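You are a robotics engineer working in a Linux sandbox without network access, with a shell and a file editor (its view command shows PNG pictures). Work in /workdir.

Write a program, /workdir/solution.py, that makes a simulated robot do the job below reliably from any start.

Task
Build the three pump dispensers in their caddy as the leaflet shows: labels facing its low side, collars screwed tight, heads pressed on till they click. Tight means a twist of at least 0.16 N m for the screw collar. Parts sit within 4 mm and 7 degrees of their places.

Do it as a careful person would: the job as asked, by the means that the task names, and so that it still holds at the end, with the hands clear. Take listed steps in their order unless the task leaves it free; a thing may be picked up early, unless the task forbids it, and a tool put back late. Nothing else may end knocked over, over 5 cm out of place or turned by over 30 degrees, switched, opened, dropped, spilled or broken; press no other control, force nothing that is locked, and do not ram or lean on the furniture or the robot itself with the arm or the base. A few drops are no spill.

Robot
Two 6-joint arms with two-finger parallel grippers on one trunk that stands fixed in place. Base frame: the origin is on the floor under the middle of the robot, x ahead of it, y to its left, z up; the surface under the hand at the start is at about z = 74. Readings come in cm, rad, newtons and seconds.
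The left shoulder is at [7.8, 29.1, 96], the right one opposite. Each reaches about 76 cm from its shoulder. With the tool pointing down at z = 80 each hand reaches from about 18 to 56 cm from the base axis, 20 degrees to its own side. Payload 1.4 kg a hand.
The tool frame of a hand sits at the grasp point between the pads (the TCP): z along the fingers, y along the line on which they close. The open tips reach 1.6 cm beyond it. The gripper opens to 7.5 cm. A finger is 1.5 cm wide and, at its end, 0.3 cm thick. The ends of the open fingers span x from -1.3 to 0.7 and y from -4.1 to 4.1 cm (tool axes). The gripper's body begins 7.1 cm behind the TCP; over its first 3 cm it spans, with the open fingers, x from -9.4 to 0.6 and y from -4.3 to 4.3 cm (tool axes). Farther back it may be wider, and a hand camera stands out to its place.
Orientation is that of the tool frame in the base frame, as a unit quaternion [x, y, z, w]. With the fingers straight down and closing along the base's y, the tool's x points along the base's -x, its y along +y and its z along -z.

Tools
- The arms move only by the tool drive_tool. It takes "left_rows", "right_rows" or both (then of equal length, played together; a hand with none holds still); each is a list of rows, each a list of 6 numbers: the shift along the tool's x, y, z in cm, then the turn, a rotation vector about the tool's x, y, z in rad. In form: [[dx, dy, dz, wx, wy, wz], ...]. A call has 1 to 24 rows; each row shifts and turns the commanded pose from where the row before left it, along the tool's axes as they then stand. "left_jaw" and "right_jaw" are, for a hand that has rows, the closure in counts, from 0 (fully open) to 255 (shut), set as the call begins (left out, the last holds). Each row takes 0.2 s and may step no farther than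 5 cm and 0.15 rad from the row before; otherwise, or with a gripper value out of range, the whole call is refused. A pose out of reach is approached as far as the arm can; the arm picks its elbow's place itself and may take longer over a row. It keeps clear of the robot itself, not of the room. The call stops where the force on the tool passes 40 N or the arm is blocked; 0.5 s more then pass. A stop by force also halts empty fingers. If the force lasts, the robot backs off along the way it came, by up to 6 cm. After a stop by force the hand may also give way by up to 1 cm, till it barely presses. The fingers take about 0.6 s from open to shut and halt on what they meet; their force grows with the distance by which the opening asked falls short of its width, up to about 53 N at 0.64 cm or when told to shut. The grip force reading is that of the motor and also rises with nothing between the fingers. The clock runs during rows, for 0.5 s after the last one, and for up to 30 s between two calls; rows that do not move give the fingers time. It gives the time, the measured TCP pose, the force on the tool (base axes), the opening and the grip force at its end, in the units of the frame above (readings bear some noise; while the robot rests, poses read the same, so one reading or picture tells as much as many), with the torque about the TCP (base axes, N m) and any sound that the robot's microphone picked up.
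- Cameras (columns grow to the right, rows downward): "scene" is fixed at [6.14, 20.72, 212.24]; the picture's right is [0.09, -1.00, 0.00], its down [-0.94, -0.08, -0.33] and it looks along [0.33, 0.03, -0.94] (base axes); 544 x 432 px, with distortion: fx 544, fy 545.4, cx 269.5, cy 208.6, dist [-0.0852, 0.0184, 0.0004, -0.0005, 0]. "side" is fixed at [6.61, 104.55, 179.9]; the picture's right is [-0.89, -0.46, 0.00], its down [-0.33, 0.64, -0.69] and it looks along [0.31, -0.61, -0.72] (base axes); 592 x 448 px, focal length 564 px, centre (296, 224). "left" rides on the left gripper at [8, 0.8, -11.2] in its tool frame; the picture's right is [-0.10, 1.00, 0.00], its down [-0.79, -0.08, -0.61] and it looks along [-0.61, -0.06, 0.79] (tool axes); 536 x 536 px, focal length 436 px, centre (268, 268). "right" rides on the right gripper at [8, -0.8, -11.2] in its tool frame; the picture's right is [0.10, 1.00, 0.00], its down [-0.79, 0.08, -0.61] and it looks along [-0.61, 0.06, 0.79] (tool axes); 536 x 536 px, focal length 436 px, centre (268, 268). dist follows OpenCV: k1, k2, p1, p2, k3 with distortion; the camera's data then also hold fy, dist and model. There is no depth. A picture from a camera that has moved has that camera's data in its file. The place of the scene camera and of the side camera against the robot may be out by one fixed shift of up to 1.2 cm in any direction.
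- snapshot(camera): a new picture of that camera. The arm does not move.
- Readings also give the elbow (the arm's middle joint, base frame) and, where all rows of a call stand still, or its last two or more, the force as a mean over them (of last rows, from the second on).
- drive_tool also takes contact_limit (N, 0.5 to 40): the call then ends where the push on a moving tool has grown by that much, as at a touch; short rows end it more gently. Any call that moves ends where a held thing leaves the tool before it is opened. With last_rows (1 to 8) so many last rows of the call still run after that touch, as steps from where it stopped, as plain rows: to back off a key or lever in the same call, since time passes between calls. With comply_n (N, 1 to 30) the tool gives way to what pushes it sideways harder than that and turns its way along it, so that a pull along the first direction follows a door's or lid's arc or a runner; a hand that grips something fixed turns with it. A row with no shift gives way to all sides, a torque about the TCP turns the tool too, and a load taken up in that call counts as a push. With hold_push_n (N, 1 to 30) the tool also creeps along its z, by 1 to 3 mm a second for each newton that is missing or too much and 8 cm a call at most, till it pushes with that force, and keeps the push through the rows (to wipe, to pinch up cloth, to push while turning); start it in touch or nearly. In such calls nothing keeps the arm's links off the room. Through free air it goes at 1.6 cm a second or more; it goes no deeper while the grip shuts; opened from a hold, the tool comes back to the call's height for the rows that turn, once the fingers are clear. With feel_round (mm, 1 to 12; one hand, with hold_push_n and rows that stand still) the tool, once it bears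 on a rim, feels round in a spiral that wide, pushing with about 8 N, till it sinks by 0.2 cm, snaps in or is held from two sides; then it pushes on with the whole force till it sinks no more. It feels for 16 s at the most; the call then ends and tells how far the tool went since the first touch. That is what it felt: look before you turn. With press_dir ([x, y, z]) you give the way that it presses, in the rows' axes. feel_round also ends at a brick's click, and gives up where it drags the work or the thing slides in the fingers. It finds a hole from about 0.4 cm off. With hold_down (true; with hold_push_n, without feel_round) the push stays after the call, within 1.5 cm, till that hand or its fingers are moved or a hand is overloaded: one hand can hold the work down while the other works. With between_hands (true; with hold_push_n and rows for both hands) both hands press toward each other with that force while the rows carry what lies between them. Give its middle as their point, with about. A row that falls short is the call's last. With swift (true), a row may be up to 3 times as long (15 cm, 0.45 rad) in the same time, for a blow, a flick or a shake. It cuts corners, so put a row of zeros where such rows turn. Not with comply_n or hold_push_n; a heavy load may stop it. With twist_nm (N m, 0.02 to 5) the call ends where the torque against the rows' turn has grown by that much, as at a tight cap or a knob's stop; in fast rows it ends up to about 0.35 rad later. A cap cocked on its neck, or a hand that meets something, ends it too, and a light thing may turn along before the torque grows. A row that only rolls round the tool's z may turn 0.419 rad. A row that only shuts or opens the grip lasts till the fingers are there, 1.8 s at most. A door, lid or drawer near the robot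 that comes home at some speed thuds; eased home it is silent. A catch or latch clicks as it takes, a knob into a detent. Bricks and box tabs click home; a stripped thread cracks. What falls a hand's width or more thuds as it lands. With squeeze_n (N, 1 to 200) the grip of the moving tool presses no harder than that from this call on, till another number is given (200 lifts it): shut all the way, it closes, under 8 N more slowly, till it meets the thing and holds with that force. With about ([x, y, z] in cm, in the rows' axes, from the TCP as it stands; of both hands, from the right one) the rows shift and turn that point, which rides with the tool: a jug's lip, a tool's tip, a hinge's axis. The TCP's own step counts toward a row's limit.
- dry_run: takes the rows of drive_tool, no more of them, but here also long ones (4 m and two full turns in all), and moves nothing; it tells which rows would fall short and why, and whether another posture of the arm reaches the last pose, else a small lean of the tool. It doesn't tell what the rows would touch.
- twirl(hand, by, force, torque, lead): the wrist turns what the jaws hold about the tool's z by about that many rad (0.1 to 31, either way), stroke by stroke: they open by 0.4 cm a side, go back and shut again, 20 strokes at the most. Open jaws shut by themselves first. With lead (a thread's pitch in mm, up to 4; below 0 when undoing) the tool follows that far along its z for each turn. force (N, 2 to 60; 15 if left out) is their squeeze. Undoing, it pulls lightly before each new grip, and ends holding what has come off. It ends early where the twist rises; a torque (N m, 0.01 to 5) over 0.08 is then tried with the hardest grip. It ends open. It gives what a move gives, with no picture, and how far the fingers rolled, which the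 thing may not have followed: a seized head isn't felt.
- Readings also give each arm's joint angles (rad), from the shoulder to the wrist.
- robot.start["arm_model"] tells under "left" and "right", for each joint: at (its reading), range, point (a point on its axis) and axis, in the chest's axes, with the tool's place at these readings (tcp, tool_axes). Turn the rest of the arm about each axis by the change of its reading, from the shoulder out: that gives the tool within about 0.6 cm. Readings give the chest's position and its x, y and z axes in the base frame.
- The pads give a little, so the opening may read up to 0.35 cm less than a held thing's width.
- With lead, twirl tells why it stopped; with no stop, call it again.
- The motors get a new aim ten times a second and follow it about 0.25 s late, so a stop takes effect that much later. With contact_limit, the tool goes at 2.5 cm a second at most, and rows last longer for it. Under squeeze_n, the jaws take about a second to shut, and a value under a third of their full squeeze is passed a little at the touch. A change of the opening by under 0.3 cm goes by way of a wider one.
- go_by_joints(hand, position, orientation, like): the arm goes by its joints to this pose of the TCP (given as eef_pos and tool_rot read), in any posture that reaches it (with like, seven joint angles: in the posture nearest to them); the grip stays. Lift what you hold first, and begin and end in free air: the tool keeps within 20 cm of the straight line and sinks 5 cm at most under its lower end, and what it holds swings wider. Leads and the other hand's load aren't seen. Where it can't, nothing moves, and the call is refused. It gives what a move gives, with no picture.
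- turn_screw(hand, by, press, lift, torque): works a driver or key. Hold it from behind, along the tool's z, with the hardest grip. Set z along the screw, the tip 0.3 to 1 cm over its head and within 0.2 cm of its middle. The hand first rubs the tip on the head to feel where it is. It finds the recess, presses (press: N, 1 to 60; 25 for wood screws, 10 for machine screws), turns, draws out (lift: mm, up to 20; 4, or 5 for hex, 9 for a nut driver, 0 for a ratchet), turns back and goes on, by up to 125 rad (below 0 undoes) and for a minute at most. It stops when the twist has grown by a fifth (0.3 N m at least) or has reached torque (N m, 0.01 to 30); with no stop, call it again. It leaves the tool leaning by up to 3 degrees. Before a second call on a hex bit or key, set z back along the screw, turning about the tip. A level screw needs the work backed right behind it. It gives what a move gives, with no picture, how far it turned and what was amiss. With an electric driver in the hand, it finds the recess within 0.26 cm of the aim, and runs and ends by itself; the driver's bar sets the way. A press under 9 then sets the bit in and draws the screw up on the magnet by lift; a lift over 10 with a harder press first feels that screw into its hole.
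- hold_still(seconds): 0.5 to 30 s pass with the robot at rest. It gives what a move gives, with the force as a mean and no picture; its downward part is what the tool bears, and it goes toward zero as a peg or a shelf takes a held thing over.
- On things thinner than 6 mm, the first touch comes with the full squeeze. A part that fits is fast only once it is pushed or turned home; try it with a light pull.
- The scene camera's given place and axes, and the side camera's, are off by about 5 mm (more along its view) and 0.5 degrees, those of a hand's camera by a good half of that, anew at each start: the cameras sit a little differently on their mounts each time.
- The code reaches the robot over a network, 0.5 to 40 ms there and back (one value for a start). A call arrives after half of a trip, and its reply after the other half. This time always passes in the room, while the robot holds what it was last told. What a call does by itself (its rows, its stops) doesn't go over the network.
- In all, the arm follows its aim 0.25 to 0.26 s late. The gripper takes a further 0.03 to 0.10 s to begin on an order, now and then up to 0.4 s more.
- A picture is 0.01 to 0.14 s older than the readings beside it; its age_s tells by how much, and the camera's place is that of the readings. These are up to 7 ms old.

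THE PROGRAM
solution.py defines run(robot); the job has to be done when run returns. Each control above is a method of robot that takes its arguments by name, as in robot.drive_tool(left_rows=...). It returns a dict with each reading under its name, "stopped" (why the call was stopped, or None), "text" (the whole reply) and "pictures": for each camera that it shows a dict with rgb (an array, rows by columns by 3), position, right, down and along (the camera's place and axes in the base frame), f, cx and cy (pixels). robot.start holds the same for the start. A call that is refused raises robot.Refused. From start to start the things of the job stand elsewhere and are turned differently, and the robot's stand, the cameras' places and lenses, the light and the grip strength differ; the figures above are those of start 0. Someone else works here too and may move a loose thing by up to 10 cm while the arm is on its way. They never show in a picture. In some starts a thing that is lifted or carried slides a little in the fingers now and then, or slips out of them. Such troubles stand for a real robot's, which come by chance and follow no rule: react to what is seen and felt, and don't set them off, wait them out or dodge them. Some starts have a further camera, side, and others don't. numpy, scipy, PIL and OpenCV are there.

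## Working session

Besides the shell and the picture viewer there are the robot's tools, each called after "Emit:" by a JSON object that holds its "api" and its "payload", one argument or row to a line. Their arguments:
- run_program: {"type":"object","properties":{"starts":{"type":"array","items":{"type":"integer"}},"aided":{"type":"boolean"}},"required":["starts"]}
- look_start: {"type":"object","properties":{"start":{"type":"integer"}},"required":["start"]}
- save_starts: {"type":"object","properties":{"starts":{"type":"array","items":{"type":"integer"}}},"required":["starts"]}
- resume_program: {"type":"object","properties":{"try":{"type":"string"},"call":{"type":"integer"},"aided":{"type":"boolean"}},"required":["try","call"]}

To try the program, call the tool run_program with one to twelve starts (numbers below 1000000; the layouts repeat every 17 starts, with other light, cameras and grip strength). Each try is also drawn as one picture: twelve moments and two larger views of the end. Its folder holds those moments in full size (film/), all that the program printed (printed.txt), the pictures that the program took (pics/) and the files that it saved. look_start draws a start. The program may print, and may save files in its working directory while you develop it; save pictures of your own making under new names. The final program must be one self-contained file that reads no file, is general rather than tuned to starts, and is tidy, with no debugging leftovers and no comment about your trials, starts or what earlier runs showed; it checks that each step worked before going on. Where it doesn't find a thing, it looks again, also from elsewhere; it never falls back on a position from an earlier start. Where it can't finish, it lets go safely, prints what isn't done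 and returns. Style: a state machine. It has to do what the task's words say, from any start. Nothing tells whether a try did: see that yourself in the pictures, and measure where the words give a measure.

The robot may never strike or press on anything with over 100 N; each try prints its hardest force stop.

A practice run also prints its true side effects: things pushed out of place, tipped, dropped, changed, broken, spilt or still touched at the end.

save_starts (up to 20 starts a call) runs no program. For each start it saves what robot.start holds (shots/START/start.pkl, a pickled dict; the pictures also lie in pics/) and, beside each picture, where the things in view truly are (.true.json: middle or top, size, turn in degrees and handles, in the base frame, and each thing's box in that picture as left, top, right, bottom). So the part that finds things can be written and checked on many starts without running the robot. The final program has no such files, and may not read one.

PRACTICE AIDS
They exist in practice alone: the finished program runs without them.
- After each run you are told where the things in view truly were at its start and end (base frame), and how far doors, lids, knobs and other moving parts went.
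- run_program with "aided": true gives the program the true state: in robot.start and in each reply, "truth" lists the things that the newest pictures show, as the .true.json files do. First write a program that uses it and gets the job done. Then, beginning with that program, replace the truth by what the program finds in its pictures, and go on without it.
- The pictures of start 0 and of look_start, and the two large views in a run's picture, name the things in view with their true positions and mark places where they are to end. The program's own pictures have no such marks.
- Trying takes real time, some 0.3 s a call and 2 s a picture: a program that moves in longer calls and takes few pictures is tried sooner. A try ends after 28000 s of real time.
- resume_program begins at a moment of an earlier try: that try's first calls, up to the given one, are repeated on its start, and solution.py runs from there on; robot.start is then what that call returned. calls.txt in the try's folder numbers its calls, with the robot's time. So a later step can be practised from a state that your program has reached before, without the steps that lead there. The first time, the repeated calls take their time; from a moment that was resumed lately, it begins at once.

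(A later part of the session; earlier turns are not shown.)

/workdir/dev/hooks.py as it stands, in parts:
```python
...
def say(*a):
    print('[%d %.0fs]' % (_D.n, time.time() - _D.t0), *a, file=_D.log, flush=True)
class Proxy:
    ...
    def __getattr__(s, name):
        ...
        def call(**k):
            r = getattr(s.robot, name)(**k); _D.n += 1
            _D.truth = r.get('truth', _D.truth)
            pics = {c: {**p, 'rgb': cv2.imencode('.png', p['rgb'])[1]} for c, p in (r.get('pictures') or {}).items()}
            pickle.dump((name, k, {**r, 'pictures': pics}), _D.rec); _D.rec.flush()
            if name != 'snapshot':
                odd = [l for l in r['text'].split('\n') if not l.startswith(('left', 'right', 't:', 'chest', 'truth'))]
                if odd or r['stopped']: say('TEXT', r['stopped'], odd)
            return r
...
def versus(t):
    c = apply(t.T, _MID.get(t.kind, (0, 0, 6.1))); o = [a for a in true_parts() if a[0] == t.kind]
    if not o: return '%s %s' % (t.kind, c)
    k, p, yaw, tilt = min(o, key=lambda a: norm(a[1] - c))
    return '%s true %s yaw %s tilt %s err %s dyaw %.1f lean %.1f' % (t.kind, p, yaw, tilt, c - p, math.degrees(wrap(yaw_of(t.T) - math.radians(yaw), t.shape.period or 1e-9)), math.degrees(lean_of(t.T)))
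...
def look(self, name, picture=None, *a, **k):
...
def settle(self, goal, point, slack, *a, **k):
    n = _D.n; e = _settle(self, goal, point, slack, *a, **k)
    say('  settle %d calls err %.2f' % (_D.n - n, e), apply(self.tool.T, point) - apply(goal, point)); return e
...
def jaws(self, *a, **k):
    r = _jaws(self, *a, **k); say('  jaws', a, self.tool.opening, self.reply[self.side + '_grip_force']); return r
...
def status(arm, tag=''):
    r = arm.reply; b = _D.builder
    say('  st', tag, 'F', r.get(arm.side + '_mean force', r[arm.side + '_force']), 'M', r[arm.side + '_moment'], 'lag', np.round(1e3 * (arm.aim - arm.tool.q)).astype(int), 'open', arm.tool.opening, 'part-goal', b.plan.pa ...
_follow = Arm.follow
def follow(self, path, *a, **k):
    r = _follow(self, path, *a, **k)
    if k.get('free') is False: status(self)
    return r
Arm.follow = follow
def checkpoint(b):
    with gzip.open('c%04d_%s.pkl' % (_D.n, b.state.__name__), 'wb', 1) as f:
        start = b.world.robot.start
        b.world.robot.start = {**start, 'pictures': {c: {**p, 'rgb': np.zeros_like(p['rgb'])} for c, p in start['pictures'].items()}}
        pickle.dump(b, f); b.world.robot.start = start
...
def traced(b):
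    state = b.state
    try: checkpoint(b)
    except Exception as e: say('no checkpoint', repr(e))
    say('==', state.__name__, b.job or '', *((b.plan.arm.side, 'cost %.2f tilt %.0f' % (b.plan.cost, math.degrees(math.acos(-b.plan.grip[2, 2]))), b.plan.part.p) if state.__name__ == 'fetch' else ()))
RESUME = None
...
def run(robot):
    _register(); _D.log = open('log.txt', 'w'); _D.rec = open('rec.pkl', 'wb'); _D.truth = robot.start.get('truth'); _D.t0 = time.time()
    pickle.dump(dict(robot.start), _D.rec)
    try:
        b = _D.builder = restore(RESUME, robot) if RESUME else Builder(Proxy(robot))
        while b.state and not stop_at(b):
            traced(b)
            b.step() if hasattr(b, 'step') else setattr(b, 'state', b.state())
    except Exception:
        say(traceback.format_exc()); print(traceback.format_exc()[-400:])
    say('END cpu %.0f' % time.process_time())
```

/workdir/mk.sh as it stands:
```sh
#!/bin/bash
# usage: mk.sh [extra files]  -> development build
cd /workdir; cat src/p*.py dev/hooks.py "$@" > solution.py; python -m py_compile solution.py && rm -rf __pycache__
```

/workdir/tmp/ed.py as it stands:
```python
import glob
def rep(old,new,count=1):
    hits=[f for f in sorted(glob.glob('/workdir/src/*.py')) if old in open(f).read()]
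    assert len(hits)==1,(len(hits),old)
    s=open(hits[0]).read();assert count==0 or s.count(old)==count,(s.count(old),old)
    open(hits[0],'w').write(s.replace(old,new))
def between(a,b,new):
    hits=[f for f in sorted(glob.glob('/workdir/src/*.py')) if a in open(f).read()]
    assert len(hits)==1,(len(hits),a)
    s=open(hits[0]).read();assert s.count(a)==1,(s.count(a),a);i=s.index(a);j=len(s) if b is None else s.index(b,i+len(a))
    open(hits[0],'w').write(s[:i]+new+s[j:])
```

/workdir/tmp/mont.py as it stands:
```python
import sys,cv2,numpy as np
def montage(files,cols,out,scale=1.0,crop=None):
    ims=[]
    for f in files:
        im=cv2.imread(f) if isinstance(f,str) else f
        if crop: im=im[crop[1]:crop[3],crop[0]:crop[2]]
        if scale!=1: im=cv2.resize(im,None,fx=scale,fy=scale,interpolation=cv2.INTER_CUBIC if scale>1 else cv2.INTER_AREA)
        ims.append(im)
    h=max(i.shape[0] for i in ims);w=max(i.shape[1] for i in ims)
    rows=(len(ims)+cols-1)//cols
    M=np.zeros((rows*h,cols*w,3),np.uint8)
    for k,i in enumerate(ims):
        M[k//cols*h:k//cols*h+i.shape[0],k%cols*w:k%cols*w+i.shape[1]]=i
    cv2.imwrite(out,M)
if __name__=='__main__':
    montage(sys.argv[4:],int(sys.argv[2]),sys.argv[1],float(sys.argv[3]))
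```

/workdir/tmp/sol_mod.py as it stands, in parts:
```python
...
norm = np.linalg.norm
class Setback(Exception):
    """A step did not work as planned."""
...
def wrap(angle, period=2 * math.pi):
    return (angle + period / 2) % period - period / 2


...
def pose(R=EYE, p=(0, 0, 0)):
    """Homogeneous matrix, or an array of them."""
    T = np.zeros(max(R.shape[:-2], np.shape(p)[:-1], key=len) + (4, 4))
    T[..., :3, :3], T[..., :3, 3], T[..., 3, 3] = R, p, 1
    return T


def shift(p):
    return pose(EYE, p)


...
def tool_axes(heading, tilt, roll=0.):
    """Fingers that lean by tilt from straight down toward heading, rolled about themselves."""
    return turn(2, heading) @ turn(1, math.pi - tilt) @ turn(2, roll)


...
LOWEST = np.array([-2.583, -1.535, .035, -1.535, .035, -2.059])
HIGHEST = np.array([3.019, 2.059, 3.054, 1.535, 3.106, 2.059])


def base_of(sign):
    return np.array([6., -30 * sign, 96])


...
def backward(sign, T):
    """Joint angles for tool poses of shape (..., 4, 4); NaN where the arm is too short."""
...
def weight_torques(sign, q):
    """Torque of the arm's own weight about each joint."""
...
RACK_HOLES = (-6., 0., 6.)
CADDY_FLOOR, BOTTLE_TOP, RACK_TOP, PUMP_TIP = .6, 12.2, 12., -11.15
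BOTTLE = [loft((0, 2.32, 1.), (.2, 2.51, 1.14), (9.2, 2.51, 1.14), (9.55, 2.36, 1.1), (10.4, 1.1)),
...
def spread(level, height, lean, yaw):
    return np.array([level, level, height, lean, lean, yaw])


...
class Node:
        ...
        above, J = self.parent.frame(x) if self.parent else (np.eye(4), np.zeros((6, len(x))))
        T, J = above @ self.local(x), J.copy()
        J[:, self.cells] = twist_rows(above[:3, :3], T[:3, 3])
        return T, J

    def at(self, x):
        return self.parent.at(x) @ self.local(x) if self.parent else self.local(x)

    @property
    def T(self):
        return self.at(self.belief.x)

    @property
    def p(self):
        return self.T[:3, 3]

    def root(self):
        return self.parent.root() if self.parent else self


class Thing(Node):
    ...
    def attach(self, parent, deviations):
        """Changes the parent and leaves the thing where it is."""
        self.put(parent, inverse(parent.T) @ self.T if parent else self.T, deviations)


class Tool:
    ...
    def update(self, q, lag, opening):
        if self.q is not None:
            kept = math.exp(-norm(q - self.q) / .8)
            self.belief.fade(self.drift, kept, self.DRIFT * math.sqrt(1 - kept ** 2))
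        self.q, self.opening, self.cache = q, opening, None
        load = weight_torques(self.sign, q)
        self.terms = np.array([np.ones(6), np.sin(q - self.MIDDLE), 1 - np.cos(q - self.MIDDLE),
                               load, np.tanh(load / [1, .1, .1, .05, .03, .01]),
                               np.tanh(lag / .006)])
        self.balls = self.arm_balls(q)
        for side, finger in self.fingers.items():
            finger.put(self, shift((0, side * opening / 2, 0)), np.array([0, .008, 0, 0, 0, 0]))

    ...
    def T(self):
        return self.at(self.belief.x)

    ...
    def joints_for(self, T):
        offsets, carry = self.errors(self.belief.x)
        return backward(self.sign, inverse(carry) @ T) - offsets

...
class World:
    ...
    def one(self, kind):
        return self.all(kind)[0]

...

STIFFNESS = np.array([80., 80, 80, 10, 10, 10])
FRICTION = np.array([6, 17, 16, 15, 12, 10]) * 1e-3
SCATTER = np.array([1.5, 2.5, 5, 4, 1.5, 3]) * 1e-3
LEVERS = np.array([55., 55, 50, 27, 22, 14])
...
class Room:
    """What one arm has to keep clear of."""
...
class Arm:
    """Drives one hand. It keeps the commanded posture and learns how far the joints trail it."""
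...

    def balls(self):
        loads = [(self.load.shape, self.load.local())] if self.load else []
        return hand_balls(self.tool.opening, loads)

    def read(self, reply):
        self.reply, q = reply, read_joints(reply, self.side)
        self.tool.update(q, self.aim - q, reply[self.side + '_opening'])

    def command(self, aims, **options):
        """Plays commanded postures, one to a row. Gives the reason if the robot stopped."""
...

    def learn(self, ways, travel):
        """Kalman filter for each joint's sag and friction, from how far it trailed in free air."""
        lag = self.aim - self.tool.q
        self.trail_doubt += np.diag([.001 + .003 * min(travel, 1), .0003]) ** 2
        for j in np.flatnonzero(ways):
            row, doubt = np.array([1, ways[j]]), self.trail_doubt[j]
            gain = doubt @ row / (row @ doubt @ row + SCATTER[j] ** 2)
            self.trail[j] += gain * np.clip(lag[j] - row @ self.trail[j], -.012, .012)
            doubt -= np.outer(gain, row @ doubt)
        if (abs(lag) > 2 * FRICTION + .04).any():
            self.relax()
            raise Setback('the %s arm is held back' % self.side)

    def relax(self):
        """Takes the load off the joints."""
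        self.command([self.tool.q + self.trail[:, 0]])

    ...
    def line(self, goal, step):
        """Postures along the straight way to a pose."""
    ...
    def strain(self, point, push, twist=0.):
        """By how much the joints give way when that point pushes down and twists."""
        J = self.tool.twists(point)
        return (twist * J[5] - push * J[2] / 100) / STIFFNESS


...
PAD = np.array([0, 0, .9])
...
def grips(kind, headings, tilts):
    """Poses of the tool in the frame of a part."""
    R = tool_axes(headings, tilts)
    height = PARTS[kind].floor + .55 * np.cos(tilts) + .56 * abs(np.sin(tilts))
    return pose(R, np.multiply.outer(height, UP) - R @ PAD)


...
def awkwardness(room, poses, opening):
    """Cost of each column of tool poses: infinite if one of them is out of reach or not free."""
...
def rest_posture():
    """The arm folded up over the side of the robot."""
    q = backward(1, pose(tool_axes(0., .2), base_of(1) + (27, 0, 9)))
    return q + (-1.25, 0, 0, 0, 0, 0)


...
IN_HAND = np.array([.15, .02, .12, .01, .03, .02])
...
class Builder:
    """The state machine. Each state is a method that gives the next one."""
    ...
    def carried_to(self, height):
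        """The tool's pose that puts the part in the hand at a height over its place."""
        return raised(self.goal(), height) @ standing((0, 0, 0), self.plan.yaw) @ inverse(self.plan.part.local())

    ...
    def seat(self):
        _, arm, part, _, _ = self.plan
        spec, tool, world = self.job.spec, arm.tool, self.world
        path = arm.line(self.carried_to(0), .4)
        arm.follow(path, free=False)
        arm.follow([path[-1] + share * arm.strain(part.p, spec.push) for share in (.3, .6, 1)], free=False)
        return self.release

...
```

View /workdir/tmp/m1.png

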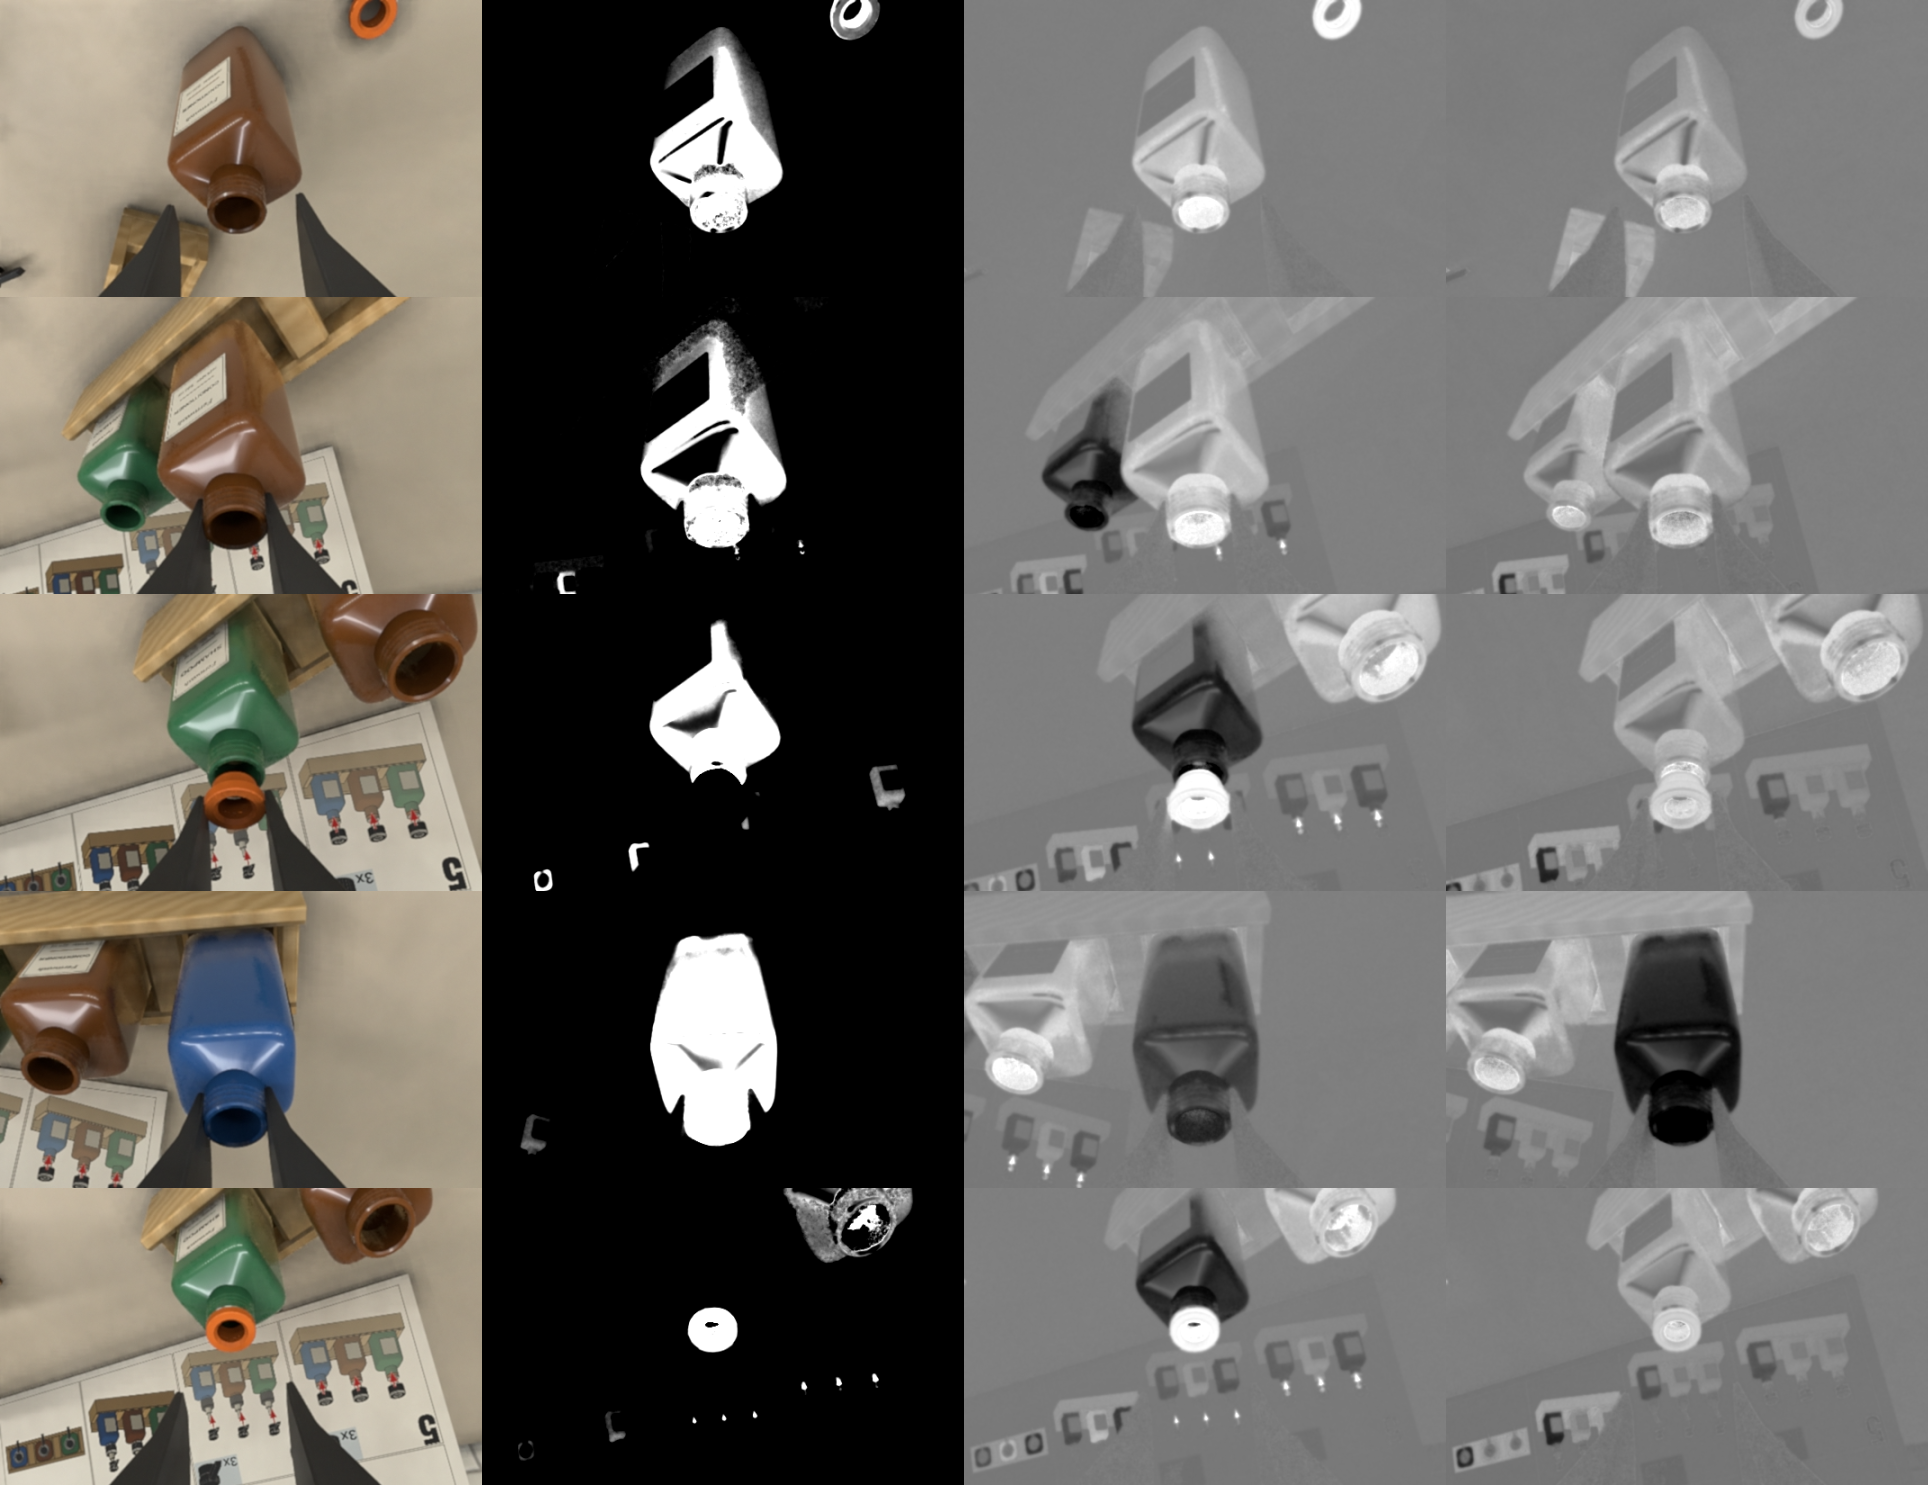

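```bash
cd /workdir && python - <<'EOF'
import sys;sys.path.insert(0,'/workdir/tmp')
from ed import *
rep("= .6, 12.2, 12., -11.15","= 1.2, 12.2, 12., -11.15")
rep("""    q = backward(1, pose(tool_axes(0., .2), base_of(1) + (27, 0, 9)))
    return q + (-1.25, 0, 0, 0, 0, 0)""","""    q = backward(1, pose(tool_axes(0., .2), base_of(1) + (25, 0, 12)))
    return q + (-2.1, 0, 0, 0, 0, 0)""")
between("    def follow(self, path","    def learn(",'''    def lead(self, path):
        """Commands for a path, each joint ahead by as much as it trails, and the ways they go."""
        last, aims, ways = self.tool.q, [self.aim], np.zeros(6)
        for q in path:
            moving = abs(q - last) > 6e-4
            ways, last = np.where(moving, np.sign(q - last), ways), np.where(moving, q, last)
            aims.append(np.where(moving, q + self.trail[:, 0] + ways * self.trail[:, 1], aims[-1]))
        return aims[1:] + aims[-1:], ways

    def follow(self, path):
        """Goes along postures through free air."""
        start = self.tool.q
        for _ in range(3):
            aims, ways = self.lead(path)
            stopped = self.command(aims)
            if not stopped:
                return self.learn(ways, norm(self.tool.q - start))
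            if norm(self.force) > 8:
                break
            path = path[norm((np.array(path) - self.tool.q) * LEVERS, axis=1).argmin():]
        raise Setback('the %s arm was stopped: %s' % (self.side, stopped))

    def work(self, path):
        """Goes along postures in touch with something."""
        return self.command(self.lead(path)[0])

''')
rep('''    def balls(self):
        loads''','''    @property
    def force(self):
        return np.array(self.reply[self.side + '_force'])

    def balls(self):
        loads''')
rep("""        arm.follow(path, free=False)
        arm.follow([path[-1] + share * arm.strain(part.p, spec.push) for share in (.3, .6, 1)], free=False)""","""        arm.work(path)
        arm.work([path[-1] + share * arm.strain(part.p, spec.push) for share in (.3, .6, 1)])""")
s=open('dev/hooks.py').read()
s=s.replace('''_follow = Arm.follow
def follow(self, path, *a, **k):
    r = _follow(self, path, *a, **k)
    if k.get('free') is False: status(self)
    return r
Arm.follow = follow''','''_work = Arm.work
def work(self, path, *a, **k):
    r = _work(self, path, *a, **k); status(self); return r
Arm.work = work''')
open('dev/hooks.py','w').write(s)
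EOF
cat > dev/x1.py <<'EOF'
RESUME='/workdir/runs/008_start12/c0123_choose.pkl'
def stop_at(b):
    b.jobs=[j for j in b.jobs if j.pocket==0]
    return b.state.__name__=='seat' and b.job.kind=='collar'
_seat=Builder.seat
def seat(self):
    _, arm, part, _, _ = self.plan
    path = arm.line(self.carried_to(0), .4)
    for k in range(0,len(path),6): arm.work(path[k:k+6]);say(versus(part))
    for f in (3,8,15,25):
        arm.work([path[-1] + share * arm.strain(part.p, f) for share in (.8, 1)]);say(versus(part))
    return self.release
Builder.seat=seat
EOF
./mk.sh dev/x1.py
```

```text
(no output)
```

Emit:
{"api": "resume_program", "payload": {
  "try": "008_start12",
  "call": 123,
  "aided": true
}}

```text
start 12: the program ran to its end; ended at 282 s after 52 calls; force stops 0; side effects: pd collar0 is still touched; picture: runs/009_start12/film.png
truly, at the start (base frame, cm): caddy middle [49.2, 22.8, 77.1], turned 112.0 degrees; green bottle middle [36.7, 31.0, 80.1], turned -171.0 degrees; neck seal middle [29.7, 32.0, 74.6], turned -146.0 degrees; pump middle [50.0, -7.0, 82.4], turned -90.0 degrees; brown bottle middle [40.7, 45.9, 80.1], turned -100.0 degrees; neck seal middle [43.3, 53.8, 74.6], turned -69.0 degrees; pump middle [50.0, -13.0, 82.4], turned -90.0 degrees; blue bottle middle [23.5, 38.6, 80.1], turned 111.0 degrees; neck seal middle [27.5, -4.2, 74.6], turned 51.0 degrees; pump middle [50.0, -19.0, 82.4], turned -90.0 degrees; screw collar middle [41.8, 7.0, 75.1], turned 90.0 degrees; pump head middle [37.4, 18.1, 75.1], turned 157.0 degrees; screw collar middle [21.6, -10.3, 75.1], turned -159.0 degrees; pump head middle [36.1, 2.4, 75.1], turned 87.0 degrees; screw collar middle [41.4, -3.6, 75.1], turned 83.0 degrees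; pump head middle [29.2, 19.4, 75.1], turned 72.0 degrees
truly, at the end (base frame, cm): caddy middle [49.2, 22.8, 77.1], turned 112.0 degrees; green bottle middle [52.3, 15.6, 81.3], turned -68.0 degrees; neck seal middle [29.7, 32.0, 74.6], turned -146.0 degrees; pump middle [52.2, 15.6, 84.3], turned -69.0 degrees; brown bottle middle [49.1, 22.7, 81.3], turned -68.0 degrees; neck seal middle [43.3, 53.8, 74.6], turned -69.0 degrees; pump middle [50.0, -13.0, 82.4], turned -90.0 degrees; blue bottle middle [46.1, 30.1, 81.3], turned -158.0 degrees; neck seal middle [52.3, 15.6, 87.2], turned 145.0 degrees; pump middle [50.0, -19.0, 82.4], turned -90.0 degrees; screw collar middle [52.4, 15.5, 93.6], turned 147.0 degrees; pump head middle [37.4, 18.1, 75.1], turned 157.0 degrees; screw collar middle [21.6, -10.3, 75.1], turned -159.0 degrees; pump head middle [36.1, 2.4, 75.1], turned 87.0 degrees; screw collar middle [41.4, -3.6, 75.1], turned 83.0 degrees; pump head middle [29.2, 19.4, 75.1], turned 72.0 degrees
```

```bash
cd /workdir/runs/009_start12; cut -c1-190 log.txt; python ../../tmp/mont.py ../../tmp/m1.png 4 0.9 o*.jpg
```

```text
[123 0s] == choose seal of the green bottle
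[123 1s] == fetch pump of the green bottle left cost 1.81 tilt 40 [51.01 -6.73 86.  ]
[125 6s]   jaws (3.8899999999999997,) 3.92 0.1
[127 10s] look left 0.5s fin0.99 fin1.00 rac0.71 pum0.72 pum0.68 pum0.47
[127 10s]       pump true [50.  -7.  82.4] yaw -90.0 tilt 0 err [ 1.04  0.43 -0.01] dyaw 0.0 lean 0.2
[128 12s]   settle 0 calls err 0.99 [-0.25  0.07  0.24]
[129 14s] look left 0.4s fin1.00 fin0.98 rac0.69 pum0.45 pum0.66
[129 14s]       pump true [50.  -7.  82.4] yaw -90.0 tilt 0 err [ 1.04  0.43 -0.01] dyaw 0.0 lean 0.1
[135 21s]   settle 5 calls err 0.33 [ 0.01 -0.02  0.02]
[136 23s]   jaws (0, 30) 1.39 29.6
[138 29s] look left 0.3s rac0.98 pum0.76 pum0.69 pum0.38
[138 29s]       pump true [50.3 -7.3 95.2] yaw -91.0 tilt 1 err [1.18 0.44 0.21] dyaw -0.0 lean 1.3
[138 29s] == align pump of the green bottle
[140 35s] look left 0.1s 
[140 35s]       pump true [51.8 15.5 97.5] yaw -69.0 tilt 1 err [0.95 0.72 0.2 ] dyaw -0.0 lean 0.6
[140 35s]       green true [52.3 15.6 81.3] yaw -68.0 tilt 0 err [ 0.87  0.53 -0.01] dyaw -0.4 lean 0.2
[142 39s]   settle 1 calls err 0.71 [-0.08 -0.02 -0.2 ]
[143 40s] look left 0.1s 
[143 40s]       pump true [52.2 15.5 95.7] yaw -69.0 tilt 0 err [0.93 0.64 0.2 ] dyaw 0.0 lean 0.4
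[143 40s]       green true [52.3 15.6 81.3] yaw -68.0 tilt 0 err [ 0.87  0.53 -0.01] dyaw -0.4 lean 0.2
[144 42s]   settle 1 calls err 0.74 [-0.03  0.03  0.09]
[144 42s] == seat pump of the green bottle
[145 44s]   st  F [2.0, -0.6, 0.1] M [0.0, 0.04, 0.06] lag [ -5 -27  22 -25  -5 -10] open 1.39 part-goal [0.   0.06 9.17]
[145 44s] pump true [52.1 15.6 93.2] yaw -69.0 tilt 1 err [1.03 0.63 0.22] dyaw 0.0 lean 0.5
[146 47s]   st  F [0.3, -0.3, 0.9] M [0.02, 0.0, 0.0] lag [  2  14  24 -29   8  11] open 1.39 part-goal [-0.09  0.06  6.76]
[146 47s] pump true [52.1 15.6 91. ] yaw -69.0 tilt 0 err [0.93 0.63 0.  ] dyaw -0.0 lean 0.7
[147 49s]   st  F [0.4, 0.1, 0.0] M [0.0, 0.03, 0.0] lag [ -6  19  19 -23   8 -11] open 1.39 part-goal [-0.13  0.03  4.51]
[147 49s] pump true [52.1 15.6 88.8] yaw -69.0 tilt 0 err [ 0.9   0.58 -0.04] dyaw -0.0 lean 0.4
[148 51s]   st  F [-0.3, 0.3, 0.5] M [0.02, 0.0, -0.04] lag [  2  20  18 -20   9  11] open 1.39 part-goal [-0.11  0.08  2.2 ]
[148 51s] pump true [52.1 15.6 86.5] yaw -69.0 tilt 0 err [ 0.94  0.64 -0.06] dyaw -0.0 lean 0.2
[149 56s]   st  F [0.4, 0.4, 1.4] M [0.0, 0.03, -0.01] lag [ -4  24  16 -17   9 -10] open 1.39 part-goal [-0.11  0.18 -0.03]
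[149 56s] pump true [52.2 15.6 84.3] yaw -69.0 tilt 1 err [ 0.84  0.72 -0.09] dyaw 0.0 lean 0.1
[150 59s]   st  F [-0.4, 1.2, 5.9] M [0.0, 0.06, -0.05] lag [ 3 40 29 52  7 12] open 1.39 part-goal [-0.03  0.12 -0.07]
[150 59s] pump true [52.2 15.6 84.3] yaw -69.0 tilt 1 err [ 0.93  0.67 -0.13] dyaw 0.0 lean 0.2
[151 61s]   st  F [-0.1, 0.0, 10.3] M [0.06, 0.07, -0.03] lag [ -3  68  50 112  -6  12] open 1.39 part-goal [-0.16  0.27 -0.24]
[151 61s] pump true [52.2 15.6 84.3] yaw -69.0 tilt 1 err [ 0.78  0.84 -0.3 ] dyaw -0.0 lean 0.3
[152 63s]   st  F [-0.4, 1.0, 17.3] M [-0.02, 0.07, 0.0] lag [  3 107  82 191   5  11] open 1.39 part-goal [-0.38  0.26 -0.44]
[152 63s] pump true [52.2 15.6 84.3] yaw -69.0 tilt 1 err [ 0.53  0.84 -0.49] dyaw -0.0 lean 0.8
[153 66s] TEXT stopped in row 3 (left hand): the arm was blocked; the commanded pose is now the measured one ['stops so far: 1', 'stopped in row 3 (left hand): the arm was blocked; the comma
[153 66s]   st  F [1.0, 0.7, 5.0] M [0.02, 0.03, 0.01] lag [0 0 0 0 0 0] open 1.39 part-goal [-0.2   0.22 -0.27]
[153 66s] pump true [52.2 15.6 84.3] yaw -69.0 tilt 1 err [ 0.73  0.78 -0.32] dyaw -0.0 lean 0.3
[153 66s] == release pump of the green bottle
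[154 67s] TEXT None ['stops so far: 1']
[155 69s] TEXT None ['stops so far: 1']
[155 69s]   jaws (3.09,) 3.07 0.0
[156 70s] TEXT None ['stops so far: 1']
[157 72s] look left 0.3s fin0.97 fin1.00 gre0.65 bro0.79
[157 72s]       pump true [52.2 15.6 84.3] yaw -69.0 tilt 0 err [ 0.96  0.83 -0.09] dyaw -0.0 lean 0.2
[157 72s]       green true [52.3 15.6 81.3] yaw -68.0 tilt 0 err [0.86 0.53 0.01] dyaw -0.4 lean 0.3
[157 72s] == choose pump of the green bottle
[157 73s] == fetch collar of the green bottle left cost 0.70 tilt 20 [42.63  7.48 74.  ]
[158 76s] TEXT None ['stops so far: 1']
[158 76s]   jaws (5.58,) 5.66 0.0
[159 76s] TEXT None ['stops so far: 1']
[160 79s] TEXT None ['stops so far: 1']
[161 81s] look left 0.5s fin0.97 fin0.99 rac0.91 col0.96 col0.92 hea0.92 pum0.57
[161 81s]       collar true [41.8  7.  75.1] yaw 90.0 tilt 0 err [ 0.83  0.48 -0.  ] dyaw 0.0 lean 0.0
[162 83s] TEXT None ['stops so far: 1']
[162 83s]   settle 0 calls err 0.45 [-0.08  0.09 -0.08]
[163 85s] look left 0.4s fin0.97 fin0.99 rac0.87 col0.94 col0.91 hea0.90
[163 85s]       collar true [41.8  7.  75.1] yaw 90.0 tilt 0 err [ 0.83  0.48 -0.  ] dyaw 0.0 lean 0.0
[164 86s] TEXT None ['stops so far: 1']
[165 87s] TEXT None ['stops so far: 1']
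[166 88s] TEXT None ['stops so far: 1']
[167 89s] TEXT None ['stops so far: 1']
[167 89s]   settle 3 calls err 0.58 [-0.04  0.05  0.01]
[168 91s] TEXT None ['stops so far: 1']
[168 91s]   jaws (0, 30) 3.08 29.4
[169 93s] TEXT None ['stops so far: 1']
[170 95s] look left 0.3s rac0.95 col0.82 col0.90 hea0.91
[170 95s]       collar true [41.7  7.  77.1] yaw 90.0 tilt 0 err [0.91 0.49 0.03] dyaw -0.0 lean 0.5
[170 95s] == align collar of the green bottle
[171 103s] TEXT None ['stops so far: 1']
[172 105s] look left 0.3s gre0.76 rac1.00 col0.94 pum0.48
[172 105s]       collar true [52.1 14.9 95.7] yaw 146.0 tilt 0 err [ 0.84  0.64 -0.06] dyaw 0.0 lean 0.4
[172 105s]       green true [52.3 15.6 81.3] yaw -68.0 tilt 0 err [0.86 0.53 0.02] dyaw -0.3 lean 0.3
[173 108s] TEXT None ['stops so far: 1']
[174 109s] TEXT None ['stops so far: 1']
[174 109s]   settle 1 calls err 0.31 [-0.02  0.02 -0.1 ]
[175 110s] look left 0.3s gre0.58 rac1.00 col0.97 pum0.54
[175 110s]       collar true [52.4 15.5 93.6] yaw 147.0 tilt 1 err [ 0.76  0.68 -0.1 ] dyaw 0.0 lean 0.2
[175 110s]       green true [52.3 15.6 81.3] yaw -68.0 tilt 0 err [0.86 0.54 0.01] dyaw -0.2 lean 0.3
[175 110s]   settle 0 calls err 0.70 [0.   0.03 0.14]
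[175 110s] END cpu 12
```

View /workdir/tmp/m1.png

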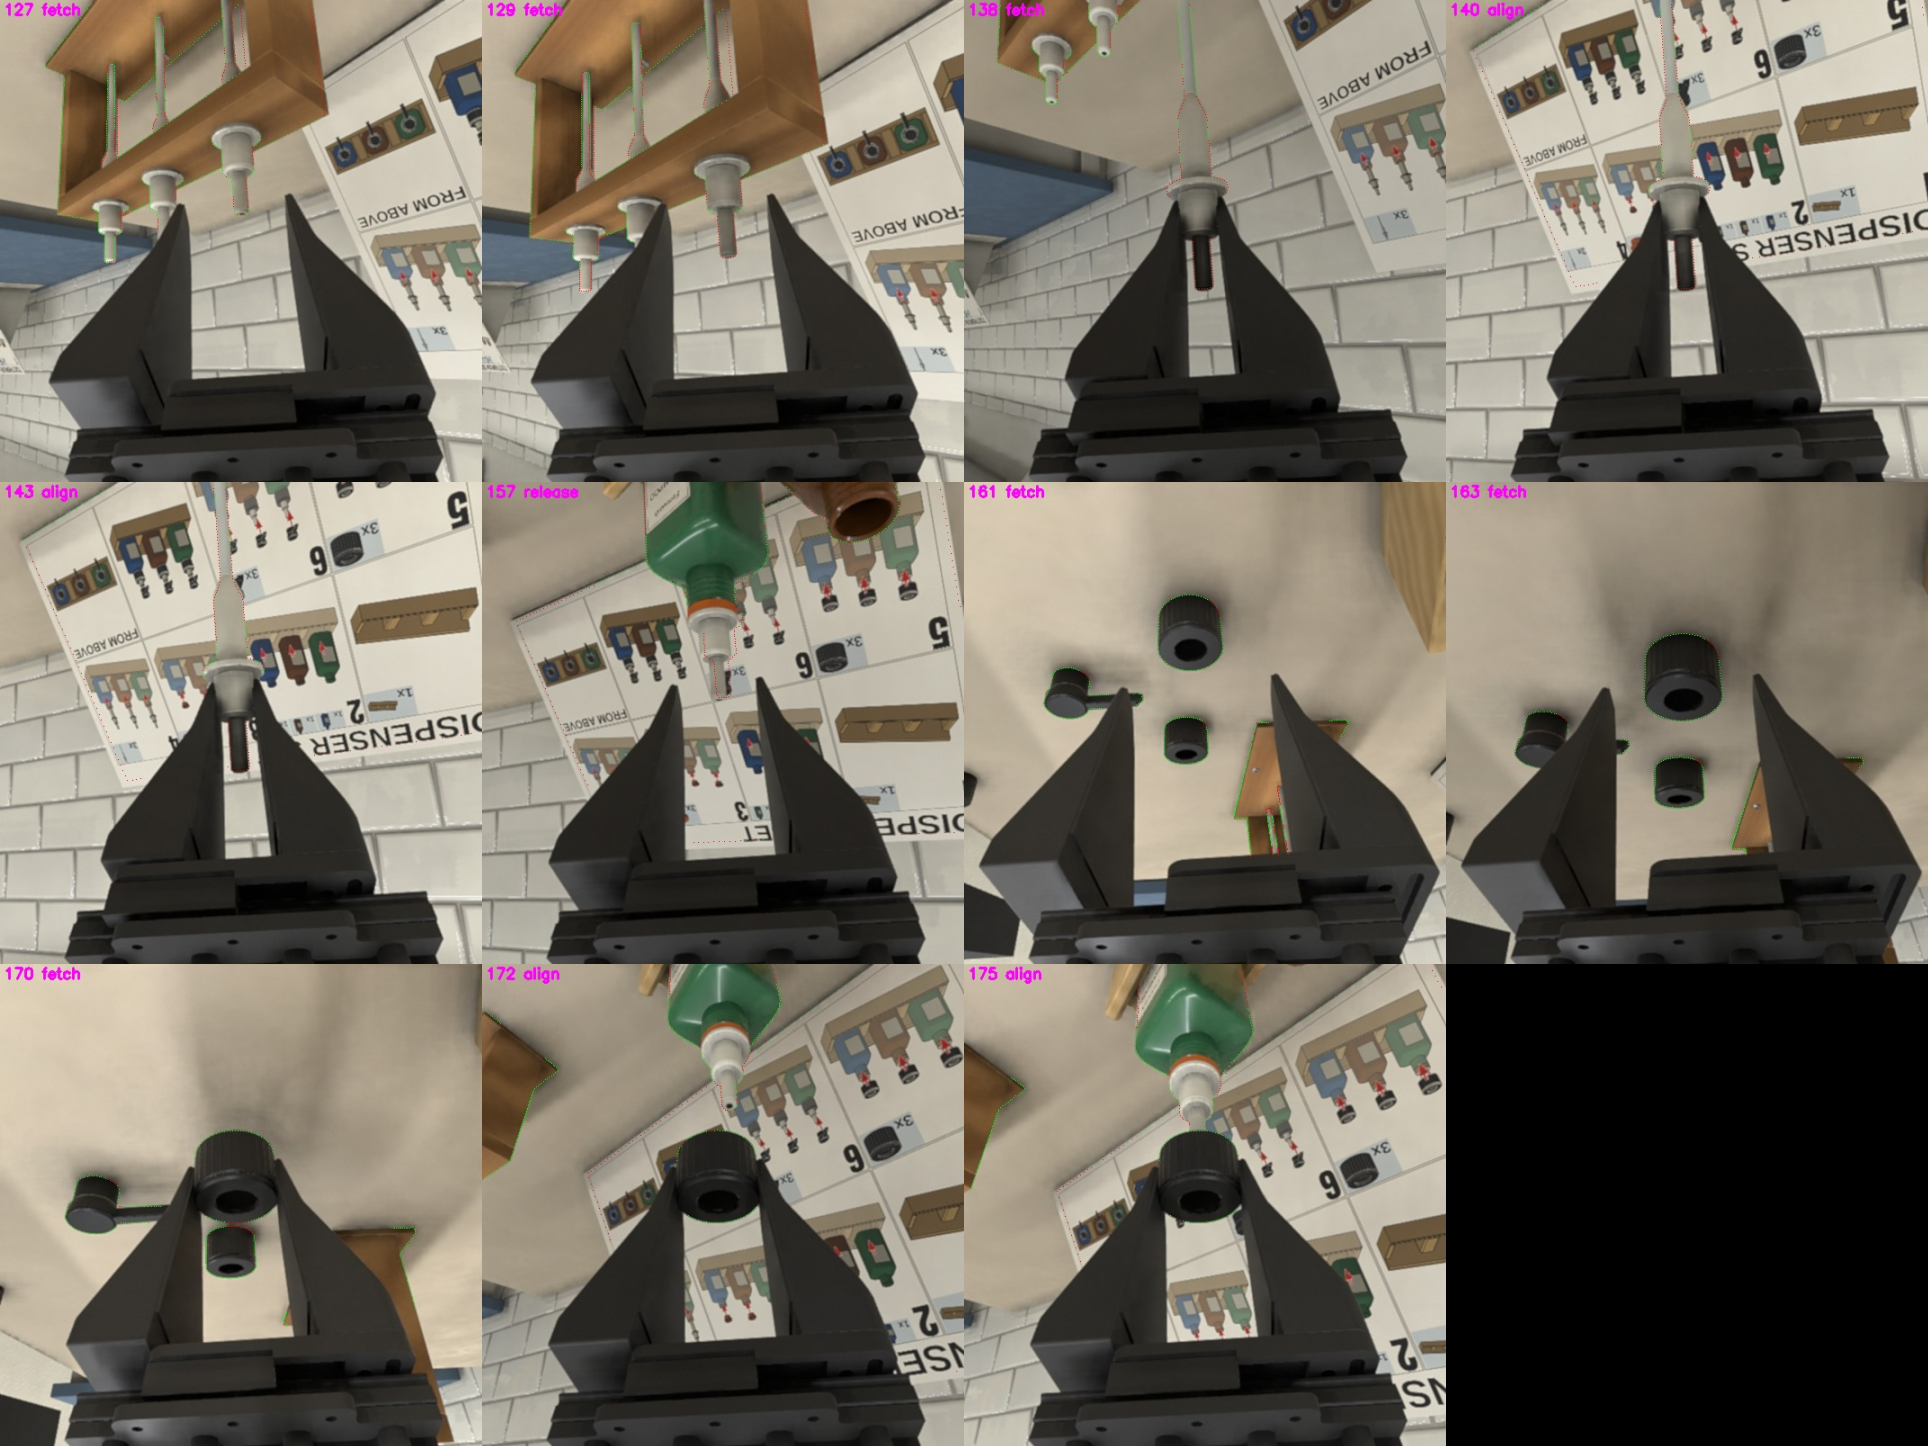

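```bash
cd /workdir && tail -3 runs/009_start12/calls.txt; wc -l runs/009_start12/calls.txt; ls runs/009_start12/*.pkl | tail -3; python - <<'EOF'
import sys;sys.path.insert(0,'/workdir/tmp')
from ed import *
rep("""STIFFNESS = np.array([80., 80, 80, 10, 10, 10])
FRICTION = np.array([6, 17, 16, 15, 12, 10]) * 1e-3
""","")
rep("""HIGHEST = np.array([3.019, 2.059, 3.054, 1.535, 3.106, 2.059])
""","""HIGHEST = np.array([3.019, 2.059, 3.054, 1.535, 3.106, 2.059])
STIFFNESS = np.array([80., 80, 80, 10, 10, 10])
FRICTION = np.array([6, 17, 16, 15, 12, 10]) * 1e-3
""")
rep("""        load = weight_torques(self.sign, q)
""","""        strain = lag - np.clip(lag, -1.3 * FRICTION, 1.3 * FRICTION)
        load = weight_torques(self.sign, q) - STIFFNESS * strain
""")
s=open('dev/hooks.py').read()
s=s.replace("    say('END cpu","    try: checkpoint(b)\n    except Exception: pass\n    say('END cpu").replace("'chest', 'truth'","'chest', 'truth', 'stops so far'")
open('dev/hooks.py','w').write(s)
EOF
cat > dev/x1.py <<'EOF'
RESUME='/workdir/runs/009_start12/c0170_align.pkl'
def stop_at(b):
    return b.state.__name__=='release'
def seat(self):
    _, arm, part, grip, _ = self.plan;tool=arm.tool;w=self.world;bottle=w.one('green')
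    path = arm.line(self.carried_to(.8), .4)
    for k in range(0,len(path),4): arm.work(path[k:k+4]);say(versus(part))
    arm.work([path[-1] + share * arm.strain(part.p, 3) for share in (.8, 1)]);say(versus(part))
    w.look('left',seek=False)
    tilt=math.atan2(-grip[2,0],-grip[2,2]);out=math.atan2(*(bottle.p-base_of(tool.sign))[1::-1])
    hs=out+np.arange(-2,2.01,.1);z=part.p[2]
    ok=np.isfinite(awkwardness(Room(arm,[part],False),[shift((*bottle.p[:2],z))@grips('collar',hs,tilt+0*hs)],4.4))
    say('range',hs[ok]-out,'tilt',tilt)
    hi,lo=min(hs[ok].max(),out+.8),max(hs[ok].min(),out-.8)
    at=lambda h,z:shift((*bottle.p[:2],z))@grips('collar',h,tilt+0*np.array(h))
    for stroke in range(12):
        arm.relax();part.attach(bottle,spread(.05,.1,.02,0));z=part.p[2];arm.jaws(4.6)
        h0=math.atan2(-tool.T[0,1],tool.T[1,1]);h0=out+wrap(h0-out)
        arm.follow(tool.joints_for(at(np.linspace(h0,hi,12)[1:],z)));arm.settle(at(hi,z),PAD,spread(.15,.15,.04,.2),3)
        w.look('left',seek=False);z=part.p[2]
        arm.jaws(0,30);part.attach(tool,IN_HAND)
        for a,c in ((hi,(hi+lo)/2),((hi+lo)/2,lo)):
            hh=np.linspace(a,c,8)[1:];q=tool.joints_for(at(hh,z))
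            arm.work(q+arm.strain(part.p,3));say('   turned to %.2f of %.2f'%(wrap(math.atan2(-tool.T[0,1],tool.T[1,1])-out),c-out),versus(part),versus(bottle),versus(self.caddy))
            if abs(arm.reply['left_moment'][2])>.2:return self.release
    return self.release
Builder.seat=seat
EOF
./mk.sh dev/x1.py
```

```text
173 281.0 s drive_tool
174 282.1 s drive_tool
175 282.1 s snapshot
175 runs/009_start12/calls.txt
runs/009_start12/c0157_fetch.pkl
runs/009_start12/c0170_align.pkl
runs/009_start12/rec.pkl
```

Emit:
{"api": "resume_program", "payload": {
  "try": "009_start12",
  "call": 170,
  "aided": true
}}

```text
start 12: the program ran to its end; ended at 419 s after 82 calls; force stops 0; side effects: pd collar0 is still touched; picture: runs/010_start12/film.png
truly, at the start (base frame, cm): caddy middle [49.2, 22.8, 77.1], turned 112.0 degrees; green bottle middle [36.7, 31.0, 80.1], turned -171.0 degrees; neck seal middle [29.7, 32.0, 74.6], turned -146.0 degrees; pump middle [50.0, -7.0, 82.4], turned -90.0 degrees; brown bottle middle [40.7, 45.9, 80.1], turned -100.0 degrees; neck seal middle [43.3, 53.8, 74.6], turned -69.0 degrees; pump middle [50.0, -13.0, 82.4], turned -90.0 degrees; blue bottle middle [23.5, 38.6, 80.1], turned 111.0 degrees; neck seal middle [27.5, -4.2, 74.6], turned 51.0 degrees; pump middle [50.0, -19.0, 82.4], turned -90.0 degrees; screw collar middle [41.8, 7.0, 75.1], turned 90.0 degrees; pump head middle [37.4, 18.1, 75.1], turned 157.0 degrees; screw collar middle [21.6, -10.3, 75.1], turned -159.0 degrees; pump head middle [36.1, 2.4, 75.1], turned 87.0 degrees; screw collar middle [41.4, -3.6, 75.1], turned 83.0 degrees; pump head middle [29.2, 19.4, 75.1], turned 72.0 degrees
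truly, at the end (base frame, cm): caddy middle [52.7, 23.2, 77.1], turned 88.0 degrees; green bottle middle [52.4, 15.4, 81.3], turned -101.0 degrees; neck seal middle [29.7, 32.0, 74.6], turned -146.0 degrees; pump middle [52.4, 15.3, 84.3], turned -104.0 degrees; brown bottle middle [52.6, 23.1, 81.3], turned -92.0 degrees; neck seal middle [43.3, 53.8, 74.6], turned -69.0 degrees; pump middle [50.0, -13.0, 82.4], turned -90.0 degrees; blue bottle middle [52.9, 31.1, 81.3], turned 178.0 degrees; neck seal middle [52.4, 15.4, 87.2], turned 111.0 degrees; pump middle [50.0, -19.0, 82.4], turned -90.0 degrees; screw collar middle [52.4, 15.4, 87.3], turned 99.0 degrees; pump head middle [37.4, 18.1, 75.1], turned 157.0 degrees; screw collar middle [21.6, -10.3, 75.1], turned -159.0 degrees; pump head middle [36.1, 2.4, 75.1], turned 87.0 degrees; screw collar middle [41.4, -3.6, 75.1], turned 83.0 degrees; pump head middle [29.2, 19.4, 75.1], turned 72.0 degrees
```

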